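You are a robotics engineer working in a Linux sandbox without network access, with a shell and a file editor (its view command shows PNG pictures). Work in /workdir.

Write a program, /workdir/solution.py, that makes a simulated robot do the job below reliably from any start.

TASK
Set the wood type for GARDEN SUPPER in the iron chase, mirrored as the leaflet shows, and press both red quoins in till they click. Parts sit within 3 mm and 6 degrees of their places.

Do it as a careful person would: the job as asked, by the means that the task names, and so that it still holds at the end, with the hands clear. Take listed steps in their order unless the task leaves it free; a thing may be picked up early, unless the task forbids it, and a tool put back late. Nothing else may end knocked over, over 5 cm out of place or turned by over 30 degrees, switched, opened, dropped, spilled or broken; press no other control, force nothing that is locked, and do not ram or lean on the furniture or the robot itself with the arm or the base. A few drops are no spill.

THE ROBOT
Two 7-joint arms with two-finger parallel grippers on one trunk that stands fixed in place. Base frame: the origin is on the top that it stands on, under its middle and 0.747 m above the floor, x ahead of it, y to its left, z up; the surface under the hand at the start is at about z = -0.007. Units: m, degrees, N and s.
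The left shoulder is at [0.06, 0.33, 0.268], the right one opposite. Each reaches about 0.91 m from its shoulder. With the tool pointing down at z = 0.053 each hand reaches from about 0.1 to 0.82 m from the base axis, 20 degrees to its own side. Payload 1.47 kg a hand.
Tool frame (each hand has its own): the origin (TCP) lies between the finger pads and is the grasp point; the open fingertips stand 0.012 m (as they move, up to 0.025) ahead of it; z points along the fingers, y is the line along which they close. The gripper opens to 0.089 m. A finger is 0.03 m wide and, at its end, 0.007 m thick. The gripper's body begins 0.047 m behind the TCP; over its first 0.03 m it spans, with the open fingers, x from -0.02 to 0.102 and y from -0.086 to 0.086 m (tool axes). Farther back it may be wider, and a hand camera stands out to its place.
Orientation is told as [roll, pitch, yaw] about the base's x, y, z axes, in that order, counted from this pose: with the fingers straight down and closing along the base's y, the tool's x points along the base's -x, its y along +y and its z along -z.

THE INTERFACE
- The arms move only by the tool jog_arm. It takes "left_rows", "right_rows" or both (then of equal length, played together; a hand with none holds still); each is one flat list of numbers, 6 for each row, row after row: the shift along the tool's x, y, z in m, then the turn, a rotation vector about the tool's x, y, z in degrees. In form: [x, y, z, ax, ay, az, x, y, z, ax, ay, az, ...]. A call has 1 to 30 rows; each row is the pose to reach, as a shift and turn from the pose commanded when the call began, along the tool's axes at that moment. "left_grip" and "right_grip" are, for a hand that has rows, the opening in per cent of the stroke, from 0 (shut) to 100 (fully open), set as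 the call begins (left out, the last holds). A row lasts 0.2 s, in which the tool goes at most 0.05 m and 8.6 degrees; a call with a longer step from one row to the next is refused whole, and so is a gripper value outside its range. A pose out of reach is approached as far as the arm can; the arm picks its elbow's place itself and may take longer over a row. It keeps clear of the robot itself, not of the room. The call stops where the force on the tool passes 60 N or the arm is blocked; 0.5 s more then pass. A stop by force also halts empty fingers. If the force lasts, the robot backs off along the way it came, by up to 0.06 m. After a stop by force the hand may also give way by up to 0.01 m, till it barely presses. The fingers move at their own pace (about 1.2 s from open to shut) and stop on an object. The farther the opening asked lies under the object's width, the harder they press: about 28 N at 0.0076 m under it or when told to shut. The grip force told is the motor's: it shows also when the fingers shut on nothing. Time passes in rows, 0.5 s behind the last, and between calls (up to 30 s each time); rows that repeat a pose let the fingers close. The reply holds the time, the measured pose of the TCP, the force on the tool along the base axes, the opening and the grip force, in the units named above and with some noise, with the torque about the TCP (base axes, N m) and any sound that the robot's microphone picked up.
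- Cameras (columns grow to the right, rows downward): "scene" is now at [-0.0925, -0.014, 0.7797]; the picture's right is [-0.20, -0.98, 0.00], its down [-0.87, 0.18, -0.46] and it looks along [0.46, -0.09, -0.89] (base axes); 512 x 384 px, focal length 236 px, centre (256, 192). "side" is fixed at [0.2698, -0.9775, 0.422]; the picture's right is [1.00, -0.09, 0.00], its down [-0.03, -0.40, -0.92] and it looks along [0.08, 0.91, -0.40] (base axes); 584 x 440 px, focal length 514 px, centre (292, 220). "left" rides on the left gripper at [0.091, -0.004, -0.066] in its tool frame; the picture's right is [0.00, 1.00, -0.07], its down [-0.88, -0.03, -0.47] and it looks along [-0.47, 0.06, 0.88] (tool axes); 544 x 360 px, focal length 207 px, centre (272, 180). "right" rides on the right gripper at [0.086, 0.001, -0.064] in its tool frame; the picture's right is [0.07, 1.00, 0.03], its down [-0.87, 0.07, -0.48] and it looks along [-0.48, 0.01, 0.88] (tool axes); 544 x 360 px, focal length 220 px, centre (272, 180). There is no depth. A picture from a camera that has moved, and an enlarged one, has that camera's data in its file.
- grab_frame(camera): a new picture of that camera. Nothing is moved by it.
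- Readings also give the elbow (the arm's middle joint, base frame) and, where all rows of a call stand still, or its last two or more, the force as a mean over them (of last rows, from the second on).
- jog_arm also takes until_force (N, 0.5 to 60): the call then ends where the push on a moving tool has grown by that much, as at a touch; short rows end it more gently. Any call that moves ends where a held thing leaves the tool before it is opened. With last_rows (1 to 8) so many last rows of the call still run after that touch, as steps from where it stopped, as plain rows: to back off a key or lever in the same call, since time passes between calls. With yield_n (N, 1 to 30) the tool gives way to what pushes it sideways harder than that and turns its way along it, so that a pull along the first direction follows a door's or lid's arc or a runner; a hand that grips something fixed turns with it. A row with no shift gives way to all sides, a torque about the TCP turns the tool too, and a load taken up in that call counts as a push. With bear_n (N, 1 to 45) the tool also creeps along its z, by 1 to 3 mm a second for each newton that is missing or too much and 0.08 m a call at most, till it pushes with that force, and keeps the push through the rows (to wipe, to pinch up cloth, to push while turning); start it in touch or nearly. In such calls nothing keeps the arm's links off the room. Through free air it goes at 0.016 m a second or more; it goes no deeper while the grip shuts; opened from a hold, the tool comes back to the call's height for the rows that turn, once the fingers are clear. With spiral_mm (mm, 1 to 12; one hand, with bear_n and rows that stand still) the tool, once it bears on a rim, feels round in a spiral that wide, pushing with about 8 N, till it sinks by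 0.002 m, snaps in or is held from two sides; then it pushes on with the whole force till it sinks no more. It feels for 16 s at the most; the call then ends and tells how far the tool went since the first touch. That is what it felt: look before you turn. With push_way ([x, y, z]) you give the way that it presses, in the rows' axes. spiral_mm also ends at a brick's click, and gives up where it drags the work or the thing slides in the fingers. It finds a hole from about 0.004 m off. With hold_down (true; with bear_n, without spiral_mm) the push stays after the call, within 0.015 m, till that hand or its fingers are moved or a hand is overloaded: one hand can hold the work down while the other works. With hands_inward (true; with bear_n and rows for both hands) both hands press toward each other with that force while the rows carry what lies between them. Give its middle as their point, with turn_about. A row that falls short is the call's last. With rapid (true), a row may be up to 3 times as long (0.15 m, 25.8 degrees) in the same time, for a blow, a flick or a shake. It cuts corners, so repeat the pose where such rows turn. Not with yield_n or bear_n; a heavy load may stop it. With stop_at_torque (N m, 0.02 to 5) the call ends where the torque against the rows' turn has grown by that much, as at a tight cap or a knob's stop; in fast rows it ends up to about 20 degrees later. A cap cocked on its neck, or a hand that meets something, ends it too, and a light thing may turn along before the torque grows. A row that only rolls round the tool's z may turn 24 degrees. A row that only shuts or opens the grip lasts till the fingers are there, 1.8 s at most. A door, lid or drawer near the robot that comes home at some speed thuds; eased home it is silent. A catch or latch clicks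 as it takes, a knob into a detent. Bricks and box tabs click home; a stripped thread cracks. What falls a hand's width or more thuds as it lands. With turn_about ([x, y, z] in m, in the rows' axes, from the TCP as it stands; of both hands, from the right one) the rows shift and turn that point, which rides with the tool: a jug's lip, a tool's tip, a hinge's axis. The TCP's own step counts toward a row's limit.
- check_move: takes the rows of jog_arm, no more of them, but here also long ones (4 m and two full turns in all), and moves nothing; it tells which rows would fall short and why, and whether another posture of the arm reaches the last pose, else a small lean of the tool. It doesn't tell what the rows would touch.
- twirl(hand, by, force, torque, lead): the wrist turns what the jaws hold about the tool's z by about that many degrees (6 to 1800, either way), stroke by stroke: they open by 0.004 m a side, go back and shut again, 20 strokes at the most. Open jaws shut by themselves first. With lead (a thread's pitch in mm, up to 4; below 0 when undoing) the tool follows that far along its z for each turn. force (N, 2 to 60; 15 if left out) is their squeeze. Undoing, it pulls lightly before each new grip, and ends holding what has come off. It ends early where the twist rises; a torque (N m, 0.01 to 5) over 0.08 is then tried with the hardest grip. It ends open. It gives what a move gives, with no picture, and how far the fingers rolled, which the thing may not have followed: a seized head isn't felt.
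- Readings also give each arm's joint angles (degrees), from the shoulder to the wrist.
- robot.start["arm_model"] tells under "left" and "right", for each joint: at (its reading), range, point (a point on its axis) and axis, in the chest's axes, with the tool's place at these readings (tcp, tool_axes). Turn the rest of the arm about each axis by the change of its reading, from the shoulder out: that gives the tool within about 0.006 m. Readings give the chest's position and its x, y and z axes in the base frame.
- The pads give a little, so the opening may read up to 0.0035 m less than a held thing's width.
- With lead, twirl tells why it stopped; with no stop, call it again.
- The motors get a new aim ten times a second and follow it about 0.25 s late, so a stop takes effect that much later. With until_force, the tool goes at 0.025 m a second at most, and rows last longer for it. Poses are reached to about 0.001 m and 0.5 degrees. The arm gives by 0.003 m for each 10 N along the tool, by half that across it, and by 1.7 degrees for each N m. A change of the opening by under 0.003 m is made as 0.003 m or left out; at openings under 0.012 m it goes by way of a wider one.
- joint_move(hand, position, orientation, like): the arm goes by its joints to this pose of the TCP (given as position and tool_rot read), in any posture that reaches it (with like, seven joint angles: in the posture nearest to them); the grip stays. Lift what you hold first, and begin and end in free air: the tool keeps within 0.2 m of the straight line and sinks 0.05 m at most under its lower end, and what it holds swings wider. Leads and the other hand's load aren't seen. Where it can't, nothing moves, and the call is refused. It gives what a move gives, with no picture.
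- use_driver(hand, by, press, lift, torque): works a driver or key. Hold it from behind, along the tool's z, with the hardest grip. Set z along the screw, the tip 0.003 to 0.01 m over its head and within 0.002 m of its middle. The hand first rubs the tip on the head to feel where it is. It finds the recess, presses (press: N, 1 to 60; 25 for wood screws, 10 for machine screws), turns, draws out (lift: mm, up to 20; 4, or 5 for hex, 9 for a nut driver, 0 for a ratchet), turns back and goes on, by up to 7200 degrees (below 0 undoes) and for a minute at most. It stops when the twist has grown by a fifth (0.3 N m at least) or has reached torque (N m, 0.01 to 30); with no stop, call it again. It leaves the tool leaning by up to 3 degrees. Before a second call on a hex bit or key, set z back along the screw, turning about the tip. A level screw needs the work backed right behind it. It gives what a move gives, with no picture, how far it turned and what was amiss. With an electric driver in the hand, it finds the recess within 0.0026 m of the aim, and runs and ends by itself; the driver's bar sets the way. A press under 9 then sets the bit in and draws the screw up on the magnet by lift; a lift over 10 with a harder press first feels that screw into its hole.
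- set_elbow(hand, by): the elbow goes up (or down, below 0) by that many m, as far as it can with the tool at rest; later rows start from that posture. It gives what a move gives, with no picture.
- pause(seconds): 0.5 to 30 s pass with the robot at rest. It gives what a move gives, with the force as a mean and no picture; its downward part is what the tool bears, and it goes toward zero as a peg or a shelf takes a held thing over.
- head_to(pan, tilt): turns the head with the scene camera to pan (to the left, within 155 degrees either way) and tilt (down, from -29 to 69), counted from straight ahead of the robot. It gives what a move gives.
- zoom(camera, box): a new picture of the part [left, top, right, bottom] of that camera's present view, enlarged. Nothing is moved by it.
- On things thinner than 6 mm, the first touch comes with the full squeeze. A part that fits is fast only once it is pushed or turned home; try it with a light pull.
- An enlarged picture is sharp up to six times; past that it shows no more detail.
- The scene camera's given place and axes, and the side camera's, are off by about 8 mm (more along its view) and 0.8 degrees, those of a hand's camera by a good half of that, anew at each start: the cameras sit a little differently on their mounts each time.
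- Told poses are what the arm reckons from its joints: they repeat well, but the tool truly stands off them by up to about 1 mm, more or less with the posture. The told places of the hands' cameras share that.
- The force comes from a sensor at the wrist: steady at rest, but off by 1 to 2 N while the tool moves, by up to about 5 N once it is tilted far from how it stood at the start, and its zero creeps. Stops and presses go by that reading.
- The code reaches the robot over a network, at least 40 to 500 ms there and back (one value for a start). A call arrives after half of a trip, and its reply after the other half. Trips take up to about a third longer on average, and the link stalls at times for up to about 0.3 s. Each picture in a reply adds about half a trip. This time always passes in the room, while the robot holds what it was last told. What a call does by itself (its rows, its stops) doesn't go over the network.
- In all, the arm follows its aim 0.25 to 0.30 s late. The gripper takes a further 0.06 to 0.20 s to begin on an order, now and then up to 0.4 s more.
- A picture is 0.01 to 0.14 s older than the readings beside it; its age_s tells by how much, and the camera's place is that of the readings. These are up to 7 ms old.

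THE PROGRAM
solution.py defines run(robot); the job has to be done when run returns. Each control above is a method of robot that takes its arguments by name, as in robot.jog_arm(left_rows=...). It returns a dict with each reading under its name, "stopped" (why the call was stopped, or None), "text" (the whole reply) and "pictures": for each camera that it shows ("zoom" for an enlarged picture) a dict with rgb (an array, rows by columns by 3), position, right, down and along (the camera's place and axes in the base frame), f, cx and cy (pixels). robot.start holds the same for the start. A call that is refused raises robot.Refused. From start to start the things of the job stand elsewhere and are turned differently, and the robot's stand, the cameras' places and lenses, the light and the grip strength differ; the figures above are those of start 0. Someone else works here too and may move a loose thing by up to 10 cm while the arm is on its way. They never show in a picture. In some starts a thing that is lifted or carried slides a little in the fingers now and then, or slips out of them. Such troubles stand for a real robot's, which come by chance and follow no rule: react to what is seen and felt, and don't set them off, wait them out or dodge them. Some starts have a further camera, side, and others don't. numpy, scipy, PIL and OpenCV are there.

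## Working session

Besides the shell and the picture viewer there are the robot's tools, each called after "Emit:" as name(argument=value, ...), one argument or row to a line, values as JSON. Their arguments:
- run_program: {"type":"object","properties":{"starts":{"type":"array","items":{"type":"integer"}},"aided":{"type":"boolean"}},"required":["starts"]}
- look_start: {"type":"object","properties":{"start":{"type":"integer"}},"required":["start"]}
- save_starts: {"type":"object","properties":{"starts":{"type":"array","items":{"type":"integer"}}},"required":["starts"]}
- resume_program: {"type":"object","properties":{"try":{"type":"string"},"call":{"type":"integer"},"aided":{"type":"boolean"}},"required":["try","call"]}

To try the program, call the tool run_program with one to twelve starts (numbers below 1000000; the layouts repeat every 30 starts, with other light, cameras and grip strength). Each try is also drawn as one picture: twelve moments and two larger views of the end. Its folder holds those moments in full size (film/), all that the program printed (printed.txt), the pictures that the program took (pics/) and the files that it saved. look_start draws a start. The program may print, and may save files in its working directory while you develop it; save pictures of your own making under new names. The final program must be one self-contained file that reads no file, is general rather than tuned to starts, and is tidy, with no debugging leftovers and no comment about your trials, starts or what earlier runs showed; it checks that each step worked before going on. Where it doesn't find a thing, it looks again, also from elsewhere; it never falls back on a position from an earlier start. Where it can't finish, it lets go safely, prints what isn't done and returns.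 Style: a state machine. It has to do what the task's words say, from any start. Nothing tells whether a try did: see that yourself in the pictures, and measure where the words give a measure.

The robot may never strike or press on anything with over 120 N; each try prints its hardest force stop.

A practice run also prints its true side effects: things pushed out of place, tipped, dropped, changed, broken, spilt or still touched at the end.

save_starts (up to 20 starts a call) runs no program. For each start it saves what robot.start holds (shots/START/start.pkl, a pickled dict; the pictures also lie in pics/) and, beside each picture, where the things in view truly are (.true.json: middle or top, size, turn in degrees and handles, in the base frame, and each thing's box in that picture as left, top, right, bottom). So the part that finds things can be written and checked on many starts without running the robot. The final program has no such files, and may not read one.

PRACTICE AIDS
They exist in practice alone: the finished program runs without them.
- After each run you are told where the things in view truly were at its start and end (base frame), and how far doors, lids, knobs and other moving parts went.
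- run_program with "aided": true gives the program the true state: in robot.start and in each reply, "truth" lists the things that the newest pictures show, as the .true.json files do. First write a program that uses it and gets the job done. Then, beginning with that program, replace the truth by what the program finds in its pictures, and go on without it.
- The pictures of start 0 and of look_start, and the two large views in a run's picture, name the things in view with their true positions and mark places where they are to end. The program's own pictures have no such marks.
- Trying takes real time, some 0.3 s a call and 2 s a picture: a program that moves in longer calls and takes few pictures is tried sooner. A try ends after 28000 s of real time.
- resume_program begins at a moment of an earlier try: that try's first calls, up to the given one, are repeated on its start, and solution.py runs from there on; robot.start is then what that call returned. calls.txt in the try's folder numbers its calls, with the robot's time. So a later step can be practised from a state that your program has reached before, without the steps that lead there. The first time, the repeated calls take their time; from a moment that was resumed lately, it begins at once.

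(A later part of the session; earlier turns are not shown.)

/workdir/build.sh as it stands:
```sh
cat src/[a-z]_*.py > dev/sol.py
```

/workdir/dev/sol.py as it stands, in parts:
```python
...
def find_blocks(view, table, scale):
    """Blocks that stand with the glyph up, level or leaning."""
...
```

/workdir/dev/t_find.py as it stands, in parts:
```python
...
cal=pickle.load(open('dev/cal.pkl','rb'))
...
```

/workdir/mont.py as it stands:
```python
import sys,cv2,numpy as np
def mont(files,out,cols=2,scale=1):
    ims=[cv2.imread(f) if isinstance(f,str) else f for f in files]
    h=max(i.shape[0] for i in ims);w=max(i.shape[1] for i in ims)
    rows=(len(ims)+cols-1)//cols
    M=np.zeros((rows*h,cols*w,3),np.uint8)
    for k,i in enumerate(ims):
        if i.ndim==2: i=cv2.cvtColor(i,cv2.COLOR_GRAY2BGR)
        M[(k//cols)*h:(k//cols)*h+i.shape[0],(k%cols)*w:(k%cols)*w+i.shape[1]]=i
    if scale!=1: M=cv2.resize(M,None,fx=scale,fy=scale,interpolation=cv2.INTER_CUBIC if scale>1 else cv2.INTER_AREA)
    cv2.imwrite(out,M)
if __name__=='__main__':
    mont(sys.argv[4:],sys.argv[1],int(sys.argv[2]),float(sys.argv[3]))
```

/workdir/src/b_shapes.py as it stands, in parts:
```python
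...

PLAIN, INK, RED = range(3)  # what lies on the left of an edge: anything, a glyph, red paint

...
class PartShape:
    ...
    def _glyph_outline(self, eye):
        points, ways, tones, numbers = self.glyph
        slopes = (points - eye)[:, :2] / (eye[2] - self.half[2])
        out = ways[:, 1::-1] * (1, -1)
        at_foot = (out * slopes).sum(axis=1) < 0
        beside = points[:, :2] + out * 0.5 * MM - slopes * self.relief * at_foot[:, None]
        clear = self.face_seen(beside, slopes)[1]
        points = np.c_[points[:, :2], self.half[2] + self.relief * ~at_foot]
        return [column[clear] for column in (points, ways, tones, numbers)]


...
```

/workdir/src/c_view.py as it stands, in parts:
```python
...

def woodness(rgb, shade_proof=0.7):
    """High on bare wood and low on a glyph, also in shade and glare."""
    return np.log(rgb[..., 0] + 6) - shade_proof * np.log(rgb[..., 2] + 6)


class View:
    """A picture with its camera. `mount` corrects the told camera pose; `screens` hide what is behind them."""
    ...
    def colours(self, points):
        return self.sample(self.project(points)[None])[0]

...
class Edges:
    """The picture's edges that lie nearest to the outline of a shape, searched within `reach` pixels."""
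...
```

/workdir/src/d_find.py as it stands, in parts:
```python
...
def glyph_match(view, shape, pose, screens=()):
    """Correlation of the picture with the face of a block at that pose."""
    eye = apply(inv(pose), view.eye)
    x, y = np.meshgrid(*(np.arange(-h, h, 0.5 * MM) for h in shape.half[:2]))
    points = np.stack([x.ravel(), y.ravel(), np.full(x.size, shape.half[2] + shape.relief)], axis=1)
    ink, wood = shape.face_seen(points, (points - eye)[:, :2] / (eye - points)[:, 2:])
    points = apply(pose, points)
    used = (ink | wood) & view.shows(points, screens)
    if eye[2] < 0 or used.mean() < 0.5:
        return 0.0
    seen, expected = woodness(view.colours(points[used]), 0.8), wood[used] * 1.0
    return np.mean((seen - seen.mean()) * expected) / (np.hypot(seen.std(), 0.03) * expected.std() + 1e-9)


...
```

View /workdir/pics/m.png

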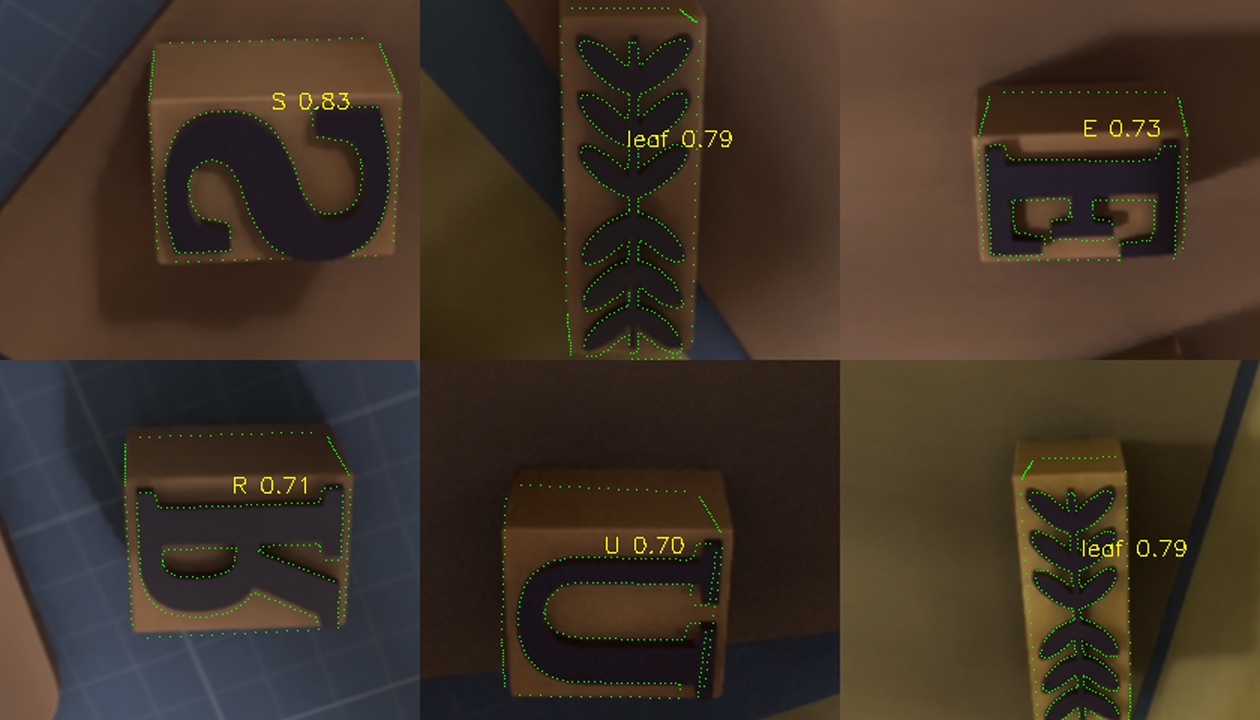

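```bash
cd /workdir; cat > /tmp/a.py <<'E'
import sys;sys.path.insert(0,'dev')
from t_find import *
f='runs/009_start0/log.pkl';Ls=pickle.load(open(f,'rb'))
l=[l for l in Ls if l['tag']=='letter r block'][0];m,cp,S=cal[f]['left'];v=View(l['pic'],m)
p=find_blocks(v,-.007,S)[0]
e=Edges(v,p.shape,p.pose,2.5)
k=e.tones==1
print(e.found[k].mean(),e.offsets[k][:60].round(1),e.lines[k][:60])
print(p.shape.glyph[0][:4],p.shape.glyph[1][:4])
E
python3 /tmp/a.py; grep -n "dstack(\[profile" -B3 -A12 src/c_view.py
```

```text
0.7554347826086957 [ 0.1  0.1  0.1  0.1  0.1  0.2  0.2  0.2  0.2  0.2  0.2  0.2  0.1  0.1
 -0.1 -0.1  0.1  0.9  1.   1.2  1.3  1.6  2.2  2.4  2.4  2.4  2.3  2.2
  2.3  2.4  2.5  2.5  2.1  0.7  0.4  0.1  0.1  0.  -0.  -0.1 -0.1 -0.1
 -0.2 -0.3 -0.5 -0.5 -0.5 -0.4  1.7  1.5  1.4  1.1  0.8  0.7  0.7  0.5
  0.4  0.3  0.2  0.2] [0 0 0 0 0 0 0 0 0 0 0 0 0 0 0 0 0 0 0 0 0 0 0 0 0 0 0 0 0 0 0 0 0 0 0 0 0
 0 0 0 0 0 0 0 0 0 0 0 0 0 0 0 0 0 0 0 0 0 0 0]
[[-0.00380561 -0.01375393  0.        ]
 [-0.00346377 -0.01300745  0.        ]
 [-0.00312193 -0.01226098  0.        ]
 [-0.00278009 -0.01151451  0.        ]] [[0.4163621  0.90919888 0.        ]
 [0.4163621  0.90919888 0.        ]
 [0.4163621  0.90919888 0.        ]
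 [0.4163621  0.90919888 0.        ]]
89-        steps = np.arange(-np.ceil(2 * reach) - 2, np.ceil(2 * reach) + 3) / 2
90-        across = pixels[:, None] + steps[None, :, None] * self.normals[:, None]
91-        profile = np.mean([view.sample(across + k * along[:, None]) for k in (-1.5, 0, 1.5)], axis=0)
92:        profile = np.dstack([profile, -60 * woodness(profile, 0.9), 100 * redness(profile)])
93-        slope = profile[:, 2:] - profile[:, :-2]
94-        pooled, count = slope.copy(), np.ones(len(slope))
95-        for k in (-2, -1, 1, 2):
96-            same = np.roll(self.lines, k) == self.lines
97-            pooled += np.roll(slope, k, axis=0) * same[:, None, None]
98-            count += same
99-        strength = np.choose(self.tones[:, None], [norm(pooled[..., :3]), pooled[..., 3], pooled[..., 4]])
100-        strength = strength / count[:, None]
101-        before, here, after = strength[:, :-2], strength[:, 1:-1], strength[:, 2:]
102-        merit = ((here >= before) & (here > after)) * here * np.exp(-(steps[2:-2] / reach) ** 2 * 1.5)
103-        best = np.arange(len(merit)), merit.argmax(axis=1)
104-        bend = before[best] - 2 * here[best] + after[best] - 1e-6
```

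```bash
cd /workdir; python3 - <<'E'
s=open('src/b_shapes.py').read()
s=s.replace("PLAIN, INK, RED = range(3)  # what lies on the left of an edge: anything, a glyph, red paint","PLAIN, INK, FLANK, RED = range(4)  # what lies on the left of an edge: anything, a glyph's top, its side, red paint")
s=s.replace("for column in (points, ways, tones, numbers)]","for column in (points, ways, np.where(at_foot, FLANK, tones), numbers)]")
open('src/b_shapes.py','w').write(s)
s=open('src/c_view.py').read()
s=s.replace("-60 * woodness(profile, 0.9), 100","-60 * woodness(profile, 0.8), -60 * woodness(profile, 0.4), 100").replace("shade_proof=0.7","shade_proof=0.55")
open('src/c_view.py','w').write(s)
s=open('src/d_find.py').read()
s=s.replace("woodness(view.colours(points[used]), 0.8)","woodness(view.colours(points[used]))")
open('src/d_find.py','w').write(s)
E
sh build.sh;python3 dev/t_find.py h | head -22
```

```text
runs/009_start0/log.pkl
   letter s 0.8 S 0.88 d(0.3,0.1,-0.1) y1 t1/0
   leaf blo 0.5 leaf 0.81 d(-1.5,1.0,-2.4) y-0 t3/0
   letter e 0.2 E 0.82 d(0.3,-1.5,-1.9) y1 t1/0
   letter r 0.3 R 0.86 d(-0.4,0.0,0.4) y0 t1/0Traceback (most recent call last):
  File "/workdir/dev/t_find.py", line 39, in <module>
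    t0=time.time();v=View(l['pic'],cal[f][l['hand']][0]);P=find_parts(v,table,S)
                                                           ~~~~~~~~~~^^^^^^^^^^^
  File "/workdir/dev/sol.py", line 793, in find_parts
    return distinct(find_blocks(view, table, scale) + find_quoins(view, table, scale) + find_strips(view, table, scale))
                                                      ~~~~~~~~~~~^^^^^^^^^^^^^^^^^^^^
  File "/workdir/dev/sol.py", line 764, in find_quoins
    fits = [fit_edges([view], Silhouette(shape), guess, 5 * MM, (6, 6, 4, 4, 4, 10)) for guess in guesses]
            ~~~~~~~~~^^^^^^^^^^^^^^^^^^^^^^^^^^^^^^^^^^^^^^^^^^^^^^^^^^^^^^^^^^^^^^^
  File "/workdir/dev/sol.py", line 429, in fit_edges
    edges = [Edges(view, shape, pose, r, screens) for view, r in zip(views, reaches)]
             ~~~~~^^^^^^^^^^^^^^^^^^^^^^^^^^^^^^^
  File "/workdir/dev/sol.py", line 389, in __init__
    self._search(view, pixels, along, reach)
    ~~~~~~~~~~~~^^^^^^^^^^^^^^^^^^^^^^^^^^^^
  File "/workdir/dev/sol.py", line 403, in _search
    strength = np.choose(self.tones[:, None], [norm(pooled[..., :3]), pooled[..., 3], pooled[..., 4]])
    return _wrapfunc(a, 'choose', choices, out=out, mode=mode)
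    return bound(*args, **kwds)
ValueError: invalid entry in choice array
```

```bash
cd /workdir && ls -la . src dev runs && cat build.sh && cat src/a_base.py src/b_shapes.py
```

```text
.:
total 52
drwxr-xr-x  8 agent agent 4096 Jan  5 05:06 .
drwxr-xr-x 22 root  root  4096 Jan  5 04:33 ..
-rw-r--r--  1 agent agent   32 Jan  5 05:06 build.sh
drwxr-xr-x  2 agent agent 4096 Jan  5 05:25 dev
-rw-r--r--  1 agent agent  679 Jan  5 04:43 mont.py
drwxr-xr-x  2 agent agent 4096 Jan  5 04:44 pics
drwxr-xr-x 14 agent agent 4096 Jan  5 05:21 runs
drwxr-xr-x 40 agent agent 4096 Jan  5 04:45 shots
-rw-r--r--  1 agent agent 5192 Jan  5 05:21 solution.py
drwxr-xr-x  2 agent agent 4096 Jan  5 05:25 src
drwxr-xr-x  3 agent agent 4096 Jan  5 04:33 start0
-rw-r--r--  1 agent agent  687 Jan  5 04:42 tools_truth.py

dev:
total 51432
drwxr-xr-x 2 agent agent     4096 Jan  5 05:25 .
drwxr-xr-x 8 agent agent     4096 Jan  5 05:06 ..
-rw-r--r-- 1 agent agent     4444 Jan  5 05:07 cal.pkl
-rw-r--r-- 1 agent agent     5574 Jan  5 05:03 collect.py
-rw-r--r-- 1 agent agent     3696 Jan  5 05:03 explib.py
-rw-r--r-- 1 agent agent 52553944 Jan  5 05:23 glyph_flat.pkl
-rw-r--r-- 1 agent agent     5038 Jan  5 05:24 glyphs.txt
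-rw-r--r-- 1 agent agent     4043 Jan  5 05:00 meas.py
-rw-r--r-- 1 agent agent     1956 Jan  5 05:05 meas2.py
-rw-r--r-- 1 agent agent      325 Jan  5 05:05 mount0.pkl
-rw-r--r-- 1 agent agent    40335 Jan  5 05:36 sol.py
-rw-r--r-- 1 agent agent      942 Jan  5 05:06 t_chase.py
-rw-r--r-- 1 agent agent     3999 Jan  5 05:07 t_dims.py
-rw-r--r-- 1 agent agent     2633 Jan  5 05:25 t_find.py
-rw-r--r-- 1 agent agent     1774 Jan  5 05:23 t_glyph.py
-rw-r--r-- 1 agent agent     3180 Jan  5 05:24 t_glyph2.py

runs:
total 56
drwxr-xr-x 14 agent agent 4096 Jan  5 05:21 .
drwxr-xr-x  8 agent agent 4096 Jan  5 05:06 ..
drwxr-xr-x  3 agent agent 4096 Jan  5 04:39 002_start1
drwxr-xr-x  4 agent agent 4096 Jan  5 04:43 004_start0
drwxr-xr-x  4 agent agent 4096 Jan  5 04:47 006_start0
drwxr-xr-x  4 agent agent 4096 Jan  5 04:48 007_start0
drwxr-xr-x  4 agent agent 4096 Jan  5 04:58 008_start0
drwxr-xr-x  4 agent agent 4096 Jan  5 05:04 009_start0
drwxr-xr-x  4 agent agent 4096 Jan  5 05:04 009_start13
drwxr-xr-x  4 agent agent 4096 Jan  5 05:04 009_start15
drwxr-xr-x  4 agent agent 4096 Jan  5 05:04 009_start19
drwxr-xr-x  4 agent agent 4096 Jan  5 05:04 009_start29
drwxr-xr-x  4 agent agent 4096 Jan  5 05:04 009_start6
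drwxr-xr-x  4 agent agent 4096 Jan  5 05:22 010_start1

src:
total 56
drwxr-xr-x 2 agent agent  4096 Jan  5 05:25 .
drwxr-xr-x 8 agent agent  4096 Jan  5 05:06 ..
-rw-r--r-- 1 agent agent  2545 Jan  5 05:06 a_base.py
-rw-r--r-- 1 agent agent 13119 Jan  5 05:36 b_shapes.py
-rw-r--r-- 1 agent agent 11356 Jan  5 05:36 c_view.py
-rw-r--r-- 1 agent agent 13315 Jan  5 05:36 d_find.py
cat src/[a-z]_*.py > dev/sol.py
import itertools
from functools import lru_cache

import cv2
import numpy as np
from scipy import ndimage
from scipy.optimize import least_squares
from scipy.spatial.transform import Rotation

MM = 1e-3


# ---------------------------------------------------------------- poses (4 x 4 matrices)

def shift(x=0.0, y=0.0, z=0.0):
    pose = np.eye(4)
    pose[:3, 3] = x, y, z
    return pose


def turn(x=0.0, y=0.0, z=0.0):
    """A turn by a rotation vector in degrees."""
    pose = np.eye(4)
    pose[:3, :3] = cv2.Rodrigues(np.radians([x, y, z]))[0]
    return pose


def inv(pose):
    return np.linalg.inv(pose)


def apply(pose, points):
    return np.asarray(points, float) @ pose[:3, :3].T + pose[:3, 3]


def placed(pose, position):
    """The same orientation at another position."""
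    pose = pose.copy()
    pose[:3, 3] = position
    return pose


def rotvec(pose):
    return Rotation.from_matrix(pose[:3, :3]).as_rotvec(degrees=True)


def yaw_of(pose):
    return np.degrees(np.arctan2(pose[1, 0], pose[0, 0]))


def wrap(angle):
    return (angle + 180) % 360 - 180


def norm(vector):
    return np.linalg.norm(vector, axis=-1)


def unit(vector):
    return vector / (norm(vector)[..., None] + 1e-12)


def apart(a, b):
    """Horizontal distance of two poses."""
    return norm(a[:2, 3] - b[:2, 3])


class Box:
    """A solid box: the pose of its middle and its half sizes."""

    def __init__(self, pose, half):
        self.pose, self.half = pose, np.asarray(half, float)

    @classmethod
    def between(cls, low, high):
        low, high = np.asarray(low, float), np.asarray(high, float)
        return cls(shift(*(low + high) / 2), abs(high - low) / 2)

    def moved(self, pose):
        return Box(pose @ self.pose, self.half)

    def grown(self, by):
        return Box(self.pose, self.half + by)

    def corners(self):
        return apply(self.pose, np.array(list(itertools.product((-1, 1), repeat=3))) * self.half)

    def distance(self, points):
        """Signed distance of points from the surface."""
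        over = abs(apply(inv(self.pose), points)) - self.half
        return norm(np.maximum(over, 0)) + np.minimum(over.max(axis=-1), 0)

    def hides(self, points, eye):
        back = inv(self.pose)
        points = apply(back, points)
        way = apply(back, eye) - points + 1e-12
        a, b = (-self.half - points) / way, (self.half - points) / way
        enter, leave = np.minimum(a, b).max(axis=1), np.maximum(a, b).min(axis=1)
        return (enter < leave) & (leave > 0) & (enter < 1)


# ---------------------------------------------------------------- the shapes of the job, at nominal size

INNER = np.array([71.0, 71.15]) * MM    # half sizes of the chase's opening
WALL = 14 * MM
WALL_HEIGHT = 10 * MM                   # over the chase's floor
FLOOR = 9 * MM                          # the chase's floor over the table
SEAT = np.array([35.0, -61.8]) * MM     # middle of the right-hand red seat
SEAT_HALF = np.array([25.0, 8.0]) * MM
RELIEF = 2.4 * MM                       # height of a glyph over its block
STRIPE_HALF = np.array([18.0, 2.55]) * MM   # the bright stripe on top of a quoin

LETTER_WIDTHS = {"G": 24.0, "A": 25.0, "R": 23.0, "D": 23.5, "E": 20.0, "N": 24.5, "S": 22.2, "U": 26.0, "P": 24.4}
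SIZES = {**{letter: (width, 30.0, 20.9) for letter, width in LETTER_WIDTHS.items()},
         "leaf": (55.0, 20.0, 20.9), "daisy": (30.0, 20.0, 20.9),
         "strip": (140.0, 14.0, 12.0), "quoin": (50.0, 18.3, 21.0)}

# Outlines of the mirrored glyphs, seen from above, in tenths of a millimetre; holes follow a semicolon.
GLYPHS = {
    "G": "17,-134 31,-131 50,-124 70,-110 92,-81 103,-53 107,-27 108,18 105,43 95,73 85,92 70,110 50,123 "
         "37,129 5,136 -37,133 -64,126 -81,117 -82,114 -82,53 -80,51 -63,51 -60,86 -48,95 -31,102 -16,105 "
         "0,105 18,100 30,92 42,73 49,49 53,3 50,-47 43,-69 36,-83 21,-100 3,-108 -23,-106 -36,-102 -37,-38 "
         "-36,-36 -24,-35 -12,-30 -11,-8 -102,-7 -108,-9 -107,-30 -89,-36 -88,-118 -57,-128 -15,-135",
    "A": "-15,-135 -16,-111 -37,-106 -21,-50 -18,-48 47,-48 53,-50 66,-96 66,-106 64,-108 45,-111 43,-129 "
         "44,-135 103,-135 112,-134 113,-112 97,-106 94,-101 28,124 24,135 -23,135 -27,127 -96,-106 -113,-112 "
         "-113,-132 -111,-135; -11,-16 -1,23 13,66 18,68 23,59 43,-14 32,-17 -9,-19",
    "R": "-38,-135 11,-28 13,-26 22,-25 30,-25 30,-103 27,-107 7,-112 6,-135 93,-135 101,-134 100,-111 82,-107"
         " 80,-104 80,86 80,106 102,112 102,135 -7,135 -38,126 -56,112 -67,92 -71,67 -71,44 -65,15 -55,-2 "
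         "-39,-17 -39,-21 -81,-106 -102,-111 -102,-135; -12,12 -18,22 -23,53 -20,85 -15,96 -6,102 6,105 27,105"
         " 30,100 30,8 27,6 9,5 -3,7",
    "D": "-39,-130 -11,-135 104,-134 104,-110 81,-107 78,-73 79,102 80,106 105,111 105,129 103,135 -5,135 "
         "-37,130 -59,119 -72,109 -85,93 -94,77 -103,43 -105,-7 -104,-34 -98,-61 -89,-86 -73,-109 -63,-118; "
         "-23,-98 -34,-85 -43,-66 -47,-30 -47,23 -44,48 -36,76 -24,93 -11,99 9,105 23,105 25,100 24,-95 "
         "23,-101 18,-104 -9,-103",
    "E": "67,-135 86,-135 88,-121 86,-111 72,-108 65,-99 64,-45 65,103 68,107 84,110 88,113 88,123 85,135 "
         "-76,135 -77,63 -74,58 -58,58 -51,98 -49,100 -30,103 9,103 13,101 14,22 12,18 -16,17 -29,21 -31,43 "
         "-34,46 -52,47 -51,37 -51,-33 -50,-42 -43,-45 -32,-43 -29,-18 -26,-14 -1,-13 13,-14 14,-100 11,-105 "
         "-40,-105 -62,-101 -63,-98 -69,-55 -73,-53 -88,-54 -86,-108 -85,-135",
    "N": "-62,-135 -58,-132 47,47 54,53 56,47 58,-102 57,-107 30,-111 31,-134 38,-135 109,-135 110,-113 "
         "106,-110 96,-110 86,-108 84,-82 85,103 87,107 110,111 110,126 109,135 35,135 -47,-5 -56,-13 -58,-1 "
         "-58,105 -55,107 -31,111 -30,133 -32,135 -110,135 -108,111 -88,107 -85,102 -85,-105 -83,-135",
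    "S": "-8,-135 22,-135 58,-131 94,-122 97,-119 98,-47 95,-43 71,-44 63,-87 51,-96 28,-104 -3,-106 -24,-102 "
         "-38,-93 -45,-77 -45,-57 -36,-45 -13,-32 29,-19 57,-6 77,8 90,28 96,50 95,80 91,94 82,107 69,120 "
         "40,132 22,135 -34,135 -78,127 -81,125 -81,60 -79,57 -54,59 -46,95 -32,102 -19,106 5,107 21,105 34,99"
         " 43,87 44,75 40,64 33,56 12,45 -19,37 -52,24 -73,10 -84,-2 -93,-16 -98,-35 -98,-66 -93,-86 -83,-103 "
         "-73,-114 -59,-122 -38,-130",
    "U": "-39,-129 -18,-134 17,-134 45,-125 64,-113 73,-103 83,-87 91,-58 91,103 94,107 116,111 117,128 "
         "115,134 21,134 3,133 4,112 30,107 32,103 32,-46 29,-66 21,-83 7,-95 -10,-99 -33,-97 -48,-88 -59,-73 "
         "-63,-55 -64,105 -61,107 -34,111 -34,132 -40,134 -117,134 -117,111 -95,107 -92,103 -91,-61 -83,-92 "
         "-61,-119",
    "P": "104,-135 107,-132 106,-112 83,-107 79,-104 78,1 80,106 83,108 108,110 109,130 107,135 -16,135 "
         "-41,132 -60,127 -81,117 -95,105 -105,87 -109,65 -108,30 -102,8 -96,-1 -77,-18 -55,-28 -32,-33 9,-33 "
         "12,-35 13,-104 8,-107 -26,-111 -28,-132 -25,-135; -27,5 -37,18 -42,40 -41,76 -36,89 -26,99 -11,105 "
         "9,105 11,103 13,71 13,2 9,-2 -13,-1",
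    "leaf": "-246,-79 -234,-77 -211,-62 -187,-35 -174,-6 -136,-7 -134,-10 -161,-43 -171,-64 -171,-74 -168,-78 "
            "-163,-79 -153,-76 -135,-65 -116,-46 -103,-26 -95,-7 -80,-6 -60,-7 -53,-9 -79,-41 -91,-61 -92,-75 "
            "-86,-79 -78,-78 -61,-70 -40,-50 -24,-28 -15,-6 13,-6 15,-7 29,-36 49,-59 69,-75 86,-80 92,-73 90,-59"
            " 79,-40 53,-9 60,-7 83,-6 95,-7 109,-37 134,-64 151,-76 164,-79 169,-77 172,-71 169,-58 160,-42 "
            "132,-8 141,-6 170,-6 175,-7 186,-33 207,-59 228,-75 246,-80 252,-73 249,-58 238,-39 210,-7 246,-5 "
            "248,-3 248,4 245,6 215,7 212,9 241,42 250,62 251,74 246,79 234,77 211,62 187,35 174,6 136,7 134,10 "
            "161,43 171,64 171,74 168,78 163,79 153,76 135,65 116,46 103,26 95,7 80,6 60,7 53,9 79,41 91,61 92,75"
            " 86,79 78,78 61,70 40,50 24,28 15,6 -13,6 -15,7 -29,36 -49,59 -69,75 -86,80 -92,73 -90,59 -79,40 "
            "-53,9 -60,7 -83,6 -95,7 -109,37 -134,64 -151,76 -164,79 -169,77 -172,71 -169,58 -160,42 -132,8 "
            "-141,6 -170,6 -175,7 -186,33 -207,59 -228,75 -246,80 -252,73 -249,58 -238,39 -210,7 -246,5 -248,3 "
            "-248,-4 -245,-6 -215,-7 -212,-9 -241,-42 -250,-62 -251,-74",
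    "daisy": "-21,-85 -13,-78 0,-53 13,-78 22,-86 31,-85 36,-72 31,-43 58,-56 70,-56 75,-49 70,-35 49,-16 75,-13 "
             "85,-8 90,-2 89,5 78,13 49,16 70,35 75,49 70,56 58,56 31,43 35,71 33,81 28,86 21,85 13,78 0,53 -13,78"
             " -22,86 -31,85 -36,72 -31,43 -58,56 -70,56 -75,49 -70,35 -49,16 -75,13 -85,8 -90,2 -89,-5 -78,-13 "
             "-49,-16 -70,-35 -75,-49 -70,-56 -58,-56 -31,-43 -35,-71 -33,-82 -28,-86",
}

PLAIN, INK, FLANK, RED = range(4)  # what lies on the left of an edge: anything, a glyph's top, its side, red paint


def line_points(start, end, spacing, inset=0.0, tone=PLAIN):
    """Points along an edge, with its direction and tone at each."""
    start, end = np.asarray(start, float), np.asarray(end, float)
    length = norm(end - start) - 2 * inset
    count = max(1, round(length / spacing))
    way = unit(end - start)
    points = start + way * (inset + (np.arange(count)[:, None] + 0.5) * length / count)
    return points, np.tile(way, (count, 1)), np.full(count, tone)


def rectangle(middle, half, z):
    """The sides of a level rectangle, anticlockwise from the near one."""
    corners = [(*(np.asarray(middle) + half * sign), z) for sign in ((-1, -1), (1, -1), (1, 1), (-1, 1))]
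    return [(np.array(corners[i]), np.array(corners[(i + 1) % 4])) for i in range(4)]


def join_lines(lines):
    """An outline: points, directions, tones and the number of the edge that each point is on."""
    numbers = [np.full(len(line[0]), i) for i, line in enumerate(lines)]
    return [np.concatenate(column) for column in (*zip(*lines), numbers)]


class ChaseShape:
    """The chase. Origin: the middle of its floor; x to the reader's right, y away from the red seats."""

    def __init__(self, scale):
        self.scale = scale
        self.inner, self.outer = INNER * scale, (INNER + WALL) * scale
        self.height, self.floor = WALL_HEIGHT * scale, FLOOR * scale
        (ix, iy), (ox, oy) = self.inner, self.outer
        self.bounds = Box.between((-ox, -oy, -self.floor), (ox, oy, self.height))
        self.walls = [Box.between((*low, -self.floor), (*high, self.height)) for low, high in (
            ((-ox, -oy), (-ix, oy)), ((ix, -oy), (ox, oy)), ((-ox, -oy), (ox, -iy)), ((-ox, iy), (ox, oy)))]

    def outline(self, eye, coarse):
        """Edges seen from the eye; the coarse ones are the seats and the rim of the bright floor."""
        sides = []
        for sign in (-1, 1):
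            sides += rectangle(SEAT * (sign, 1) * self.scale, SEAT_HALF * self.scale, 0)[1:]
        for foot, top in zip(rectangle((0, 0), self.inner, 0), rectangle((0, 0), self.inner, self.height)):
            wall_seen = np.cross(foot[1] - foot[0], eye - foot[0])[2] > 0
            sides += [foot] * int(wall_seen) + [top] * int(not (wall_seen and coarse))
        if not coarse:
            sides += rectangle((0, 0), self.outer, self.height)
        outline = join_lines([line_points(a, b, 3 * MM, 1.5 * MM) for a, b in sides])
        hidden = np.any([wall.grown(-0.05 * MM).hides(outline[0], eye) for wall in self.walls], axis=0)
        return [column[~hidden] for column in outline]


class PartShape:
    """A block, strip or quoin. Origin: the middle of its body; the axes are the chase's once it is set."""

    def __init__(self, kind, scale):
        self.kind, self.scale = kind, scale
        self.half = np.array(SIZES[kind]) * scale * MM / 2
        self.radius = {"quoin": 1.8, "strip": 0.4}.get(kind, 0.8) * MM
        self.relief = RELIEF * scale * (kind in GLYPHS)
        self.bounds = Box.between(-self.half, self.half + (0, 0, self.relief))
        self.reversible = kind not in LETTER_WIDTHS
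        if kind in GLYPHS:
            self._build_glyph()

    def _build_glyph(self):
        loops = [np.array([pair.split(",") for pair in loop.split()], int) for loop in GLYPHS[self.kind].split(";")]
        self.ink_map = cv2.fillPoly(np.zeros((601, 601), np.uint8), [(loop + 300).astype(np.int32) for loop in loops], 1)
        lines = []
        for loop in loops:
            corners = np.c_[loop * self.scale * MM / 10, np.zeros(len(loop))]
            sides = [line_points(a, b, 0.8 * MM, tone=INK) for a, b in zip(corners, np.roll(corners, -1, axis=0))]
            lines.append(join_lines(sides)[:3])
        self.glyph = join_lines(lines)

    def inked(self, points):
        cells = np.clip(np.round(points[..., :2] * 10 / (self.scale * MM)) + 300, 0, 600).astype(int)
        return self.ink_map[cells[..., 1], cells[..., 0]] > 0

    def face_seen(self, points, slopes):
        """Whether rays through points over the glyph, with these slopes, meet the glyph, or the wood round it."""
        ink = np.any([self.inked(points[..., :2] + slopes * self.relief * k) for k in (0, 0.33, 0.67, 1)], axis=0)
        wood = (abs(points[..., :2] + slopes * self.relief) < self.half[:2] - 0.3 * MM).all(axis=-1)
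        return ink, wood & ~ink

    def outline(self, eye, coarse):
        """Edges seen from the eye; of a block that shows its face, the coarse ones are the glyph's."""
        lines = self._body_lines(eye)
        from_above = unit(eye - (0, 0, self.half[2]))[2] > 0.25
        if self.kind == "quoin" and from_above and not coarse:
            lines += [line_points(b, a, 1.5 * MM, 0.5 * MM, RED) for a, b in rectangle((0, 0), STRIPE_HALF, self.half[2])]
        body = join_lines(lines)
        if not (self.relief and from_above):
            return body
        glyph = self._glyph_outline(eye)
        if coarse:
            return glyph
        slopes = (body[0] - eye)[:, :2] / (eye - body[0])[:, 2:]
        over = body[0][:, :2] - slopes * (self.half[2] + self.relief - body[0][:, 2:])
        free = ~self.face_seen(over, slopes)[0]
        body[3] += glyph[3].max() + 1
        return [np.concatenate([a, b[free]]) for a, b in zip(glyph, body)]

    def _body_lines(self, eye):
        lines = []
        for k, a, b in itertools.product(range(3), (-1, 1), (-1, 1)):
            axis, one, other = np.roll(np.eye(3), -k, axis=0) * [[1], [a], [b]]
            faces_seen = sum(eye @ face > self.half @ abs(face) for face in (one, other))
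            if faces_seen == 0 or (faces_seen == 2 and self.kind != "strip"):
                continue
            middle, out = (one + other) * (self.half - self.radius), unit(one + other)
            if faces_seen == 1:
                axis = axis * np.sign(np.cross(axis, eye - middle) @ out)
                out = unit(np.cross(axis, eye - middle))
            middle, reach = middle + out * self.radius, axis * self.half[k]
            lines.append(line_points(middle - reach, middle + reach, np.clip(self.half[k] / 10, 1.2 * MM, 3 * MM),
                                     self.radius + 0.7 * MM, RED if self.kind == "quoin" else PLAIN))
        return lines

    def _glyph_outline(self, eye):
        points, ways, tones, numbers = self.glyph
        slopes = (points - eye)[:, :2] / (eye[2] - self.half[2])
        out = ways[:, 1::-1] * (1, -1)
        at_foot = (out * slopes).sum(axis=1) < 0
        beside = points[:, :2] + out * 0.5 * MM - slopes * self.relief * at_foot[:, None]
        clear = self.face_seen(beside, slopes)[1]
        points = np.c_[points[:, :2], self.half[2] + self.relief * ~at_foot]
        return [column[clear] for column in (points, ways, np.where(at_foot, FLANK, tones), numbers)]


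@lru_cache(maxsize=None)
def part_shape(kind, scale):
    return PartShape(kind, scale)
```

```bash
cd /workdir && cat src/c_view.py
```

```text
# ---------------------------------------------------------------- pictures and edge fitting

def redness(rgb):
    return (rgb[..., 0] - rgb[..., 1:].max(axis=-1)) / (rgb[..., 0] + 10)


def woodness(rgb, shade_proof=0.55):
    """High on bare wood and low on a glyph, also in shade and glare."""
    return np.log(rgb[..., 0] + 6) - shade_proof * np.log(rgb[..., 2] + 6)


class View:
    """A picture with its camera. `mount` corrects the told camera pose; `screens` hide what is behind them."""

    def __init__(self, picture, mount=None, screens=()):
        axes = np.stack([picture["right"], picture["down"], picture["along"]], axis=1)
        self.told = shift(*picture["position"])
        self.told[:3, :3] = Rotation.from_matrix(axes).as_matrix()
        self.mount = np.eye(4) if mount is None else mount
        self.screens = list(screens)
        self.focal = picture["f"]
        self.centre = np.array([picture["cx"], picture["cy"]]) - 0.5
        self.rgb = cv2.GaussianBlur(np.asarray(picture["rgb"], np.float32), (0, 0), 0.8)
        self.size = np.array(self.rgb.shape[1::-1])

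    @property
    def pose(self):
        return self.told @ self.mount

    @property
    def eye(self):
        return self.pose[:3, 3]

    def project(self, points):
        local = apply(inv(self.pose), points)
        return self.centre + self.focal * local[..., :2] / np.maximum(local[..., 2:], 1e-3)

    def on_level(self, pixels, z):
        """Where the rays of these pixels meet the level z."""
        flat = (np.asarray(pixels, float) - self.centre) / self.focal
        rays = np.concatenate([flat, np.ones_like(flat[..., :1])], axis=-1) @ self.pose[:3, :3].T
        return self.eye + rays * (z - self.eye[2]) / np.minimum(rays[..., 2:], -0.05)

    def pixel_size(self, point):
        return apply(inv(self.pose), point)[2] / self.focal

    def frames(self, points, margin=3):
        pixels = self.project(points)
        return ((pixels >= margin) & (pixels <= self.size - 1 - margin)).all(axis=-1)

    def shows(self, points, screens=()):
        seen = self.frames(points)
        for box in itertools.chain(self.screens, screens):
            seen &= ~box.hides(points, self.eye)
        return seen

    def sample(self, pixels):
        return cv2.remap(self.rgb, pixels.astype(np.float32), None, cv2.INTER_LINEAR,
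                         borderMode=cv2.BORDER_REPLICATE)

    def colours(self, points):
        return self.sample(self.project(points)[None])[0]

    def flatten(self, plane, columns, rows, step):
        """The picture laid out on the x-y plane of a pose: x along the columns, y along the rows."""
        x, y = np.meshgrid(np.arange(columns) - (columns - 1) / 2, np.arange(rows) - (rows - 1) / 2)
        return self.sample(self.project(apply(plane, np.stack([x, y, 0 * x], axis=-1) * step)))


class Edges:
    """The picture's edges that lie nearest to the outline of a shape, searched within `reach` pixels."""

    def __init__(self, view, shape, pose, reach, screens=()):
        points, tangents, tones, lines = shape.outline(apply(inv(pose), view.eye), reach > 4)
        seen = view.shows(apply(pose, points), screens)
        self.share_seen = seen.mean()
        self.points, self.tones, self.lines = points[seen], tones[seen], lines[seen]
        pixels = view.project(apply(pose, self.points))
        along = unit(view.project(apply(pose, self.points + tangents[seen] * 1e-4)) - pixels)
        self.normals = along[:, ::-1] * [1, -1]
        self.offsets, self.found = np.zeros(len(pixels)), np.zeros(len(pixels), bool)
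        if len(pixels):
            self._search(view, pixels, along, reach)
        self.pixels = pixels + self.normals * self.offsets[:, None]

    def _search(self, view, pixels, along, reach):
        steps = np.arange(-np.ceil(2 * reach) - 2, np.ceil(2 * reach) + 3) / 2
        across = pixels[:, None] + steps[None, :, None] * self.normals[:, None]
        profile = np.mean([view.sample(across + k * along[:, None]) for k in (-1.5, 0, 1.5)], axis=0)
        profile = np.dstack([profile, -60 * woodness(profile, 0.8), -60 * woodness(profile, 0.4), 100 * redness(profile)])
        slope = profile[:, 2:] - profile[:, :-2]
        pooled, count = slope.copy(), np.ones(len(slope))
        for k in (-2, -1, 1, 2):
            same = np.roll(self.lines, k) == self.lines
            pooled += np.roll(slope, k, axis=0) * same[:, None, None]
            count += same
        strength = np.choose(self.tones[:, None], [norm(pooled[..., :3]), pooled[..., 3], pooled[..., 4]])
        strength = strength / count[:, None]
        before, here, after = strength[:, :-2], strength[:, 1:-1], strength[:, 2:]
        merit = ((here >= before) & (here > after)) * here * np.exp(-(steps[2:-2] / reach) ** 2 * 1.5)
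        best = np.arange(len(merit)), merit.argmax(axis=1)
        bend = before[best] - 2 * here[best] + after[best] - 1e-6
        self.offsets = steps[2:-2][best[1]] + np.clip((before[best] - after[best]) / bend, -1, 1) / 4
        self.found = (merit[best] > 0) & (here[best] > 1.0 + 2.0 / np.sqrt(count))

    def hits(self, within=0.9):
        return self.found & (abs(self.offsets) < within)


def fit_edges(views, shape, pose, reach, loose, screens=()):
    """Moves a shape onto the edges in the views, from up to `reach` metres off.

    `loose` tells how far each unknown may be off: x, y, z (mm) and turns about them (degrees), then,
    if given, the size (per cent) and the camera's mount (mm, degrees), which is set in the views.
    Returns the pose, which includes any change of size, and the share of the outline found there.
    """
    spread = np.zeros(13)
    spread[:len(loose)] = loose
    spread *= [MM] * 3 + [np.pi / 180] * 3 + [0.01] + [MM] * 3 + [np.pi / 180] * 3
    gone = np.zeros(13)
    for part in (1, 1, 0.7, 0.5, 0.3, 0.15, 0, 0):
        reaches = [max(2.0, part * reach / view.pixel_size(pose[:3, 3])) for view in views]
        edges = [Edges(view, shape, pose, r, screens) for view, r in zip(views, reaches)]
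        for _ in range(3):
            matrix, pull = np.eye(13), -gone
            for view, edge, r in zip(views, edges, reaches):
                slopes, misses = _edge_equations(view, edge, pose)
                slopes = slopes * spread
                weights = edge.found / (1 + (misses / (0.25 * r)) ** 2) / (0.5 * r) ** 2
                matrix = matrix + slopes.T @ (slopes * weights[:, None])
                pull = pull - slopes.T @ (misses * weights)
            step = np.linalg.solve(matrix, pull)
            gone = gone + step
            step = step * spread
            grow = np.diag([1 + step[6]] * 3 + [1])
            pose = placed(turn(*np.degrees(step[3:6])) @ pose @ grow, pose[:3, 3] + step[:3])
            for view in views:
                view.mount = view.mount @ shift(*step[7:10]) @ turn(*np.degrees(step[10:]))
    hits = np.concatenate([Edges(view, shape, pose, 2.5, screens).hits() for view in views])
    return pose, hits.sum() / max(len(hits), 30)


def _edge_equations(view, edge, pose):
    camera = view.pose
    points = apply(pose, edge.points)
    local = apply(inv(camera), points)
    misses = ((view.project(points) - edge.pixels) * edge.normals).sum(axis=1)
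    depth = -(edge.normals * local[:, :2]).sum(axis=1, keepdims=True) / local[:, 2:]
    by_local = np.hstack([edge.normals, depth]) * view.focal / local[:, 2:]
    by_point = by_local @ camera[:3, :3].T
    arms = points - pose[:3, 3]
    return np.hstack([by_point, np.cross(arms, by_point), (arms * by_point).sum(axis=1, keepdims=True),
                      -by_local, -np.cross(local, by_local)]), misses


def split_size(pose):
    """A pose that includes a change of size, as a rigid pose and that factor."""
    factor = norm(pose[:3, 0])
    return pose @ np.diag([1 / factor] * 3 + [1]), factor


def red_patches(view, z, smallest, largest):
    """Red patches of about that area, as (pose with x along the patch, length, width) on the level z."""
    red = cv2.GaussianBlur(redness(view.rgb), (0, 0), 1.0)
    patches = []
    for level in (0.65, 0.55, 0.45, 0.35, 0.25):
        for contour in cv2.findContours((red > level).astype(np.uint8), cv2.RETR_LIST, cv2.CHAIN_APPROX_NONE)[0]:
            if len(contour) < 16 or cv2.contourArea(contour, True) > 0:
                continue
            points = (view.on_level(contour[:, 0], z)[:, :2] / MM).astype(np.float32)
            middle, sides, angle = cv2.minAreaRect(points)
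            area = cv2.contourArea(cv2.convexHull(points)) * MM ** 2
            pose = shift(middle[0] * MM, middle[1] * MM, z) @ turn(z=angle + 90 * (sides[1] > sides[0]))
            if smallest < area < largest and all(apart(pose, p[0]) > 2 * MM for p in patches):
                patches.append((pose, max(sides) * MM, min(sides) * MM))
    return patches


# ---------------------------------------------------------------- finding the chase

def find_chase(view, shape, z):
    """The chase's pose from its two red seats and its walls, or None."""
    seats = [p for p, length, _ in red_patches(view, z, 2e-4, 14e-4) if 0.03 < length < 0.065]
    best, best_share = None, 0.55
    for one, other in itertools.permutations(seats, 2):
        way = other[:3, 3] - one[:3, 3]
        if not 0.055 < norm(way) < 0.085 or min(abs(unit(way) @ p[:3, 0]) for p in (one, other)) < 0.96:
            continue
        middle = (one[:3, 3] + other[:3, 3]) / 2
        for factor in (2 * SEAT[0] * shape.scale / norm(way), 1.0):
            guess = shift(*view.eye + (middle - view.eye) * factor) @ turn(z=np.degrees(np.arctan2(way[1], way[0])))
            guess = guess @ shift(y=-SEAT[1] * shape.scale)
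            pose, _ = fit_edges([view], shape, guess, 12 * MM, (30, 30, 30, 0.2, 0.2, 5))
            pose, share = fit_edges([view], shape, pose, 2 * MM, (10, 10, 10, 1, 1, 2))
            if share > best_share:
                best, best_share = pose, share
        if best_share > 0.85:
            break
    return best


def calibrate(views, shape, z):
    """Sets the mount of the camera that took these views of the chase.

    Returns the chase's pose, its size against the shape's and the share of its edges found, or None.
    """
    sightings = [(view, find_chase(view, shape, z)) for view in views]
    sightings = [(view, pose) for view, pose in sightings if pose is not None]
    if len(sightings) < 4:
        return None
    corners = shape.bounds.corners()
    first = sightings[0][1]

    def unpack(x):
        return shift(*x[:3] * MM) @ first @ turn(z=x[3]), 1 + x[4] / 100, shift(*x[5:8] * MM) @ turn(*x[8:])

    def misses(x):
        pose, factor, mount = unpack(x)
        level = placed(turn(z=yaw_of(pose)), pose[:3, 3])
        seen = [apply(view.told @ mount, apply(inv(view.pose) @ p, corners) * factor) for view, p in sightings]
        return np.r_[np.ravel(seen - apply(level, corners * factor)) / MM, x[5:8] / 10, x[8:]]

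    pose, factor, mount = unpack(least_squares(misses, np.zeros(11), loss="soft_l1").x)
    views = [view for view, _ in sightings]
    for view in views:
        view.mount = mount
    pose = placed(turn(z=yaw_of(pose)), pose[:3, 3]) @ np.diag([factor] * 3 + [1])
    pose, share = fit_edges(views, shape, pose, 1.5 * MM, (5, 5, 5, 0, 0, 2, 2, 3, 3, 3, 0.3, 0.3, 0.3))
    return *split_size(pose), share
```

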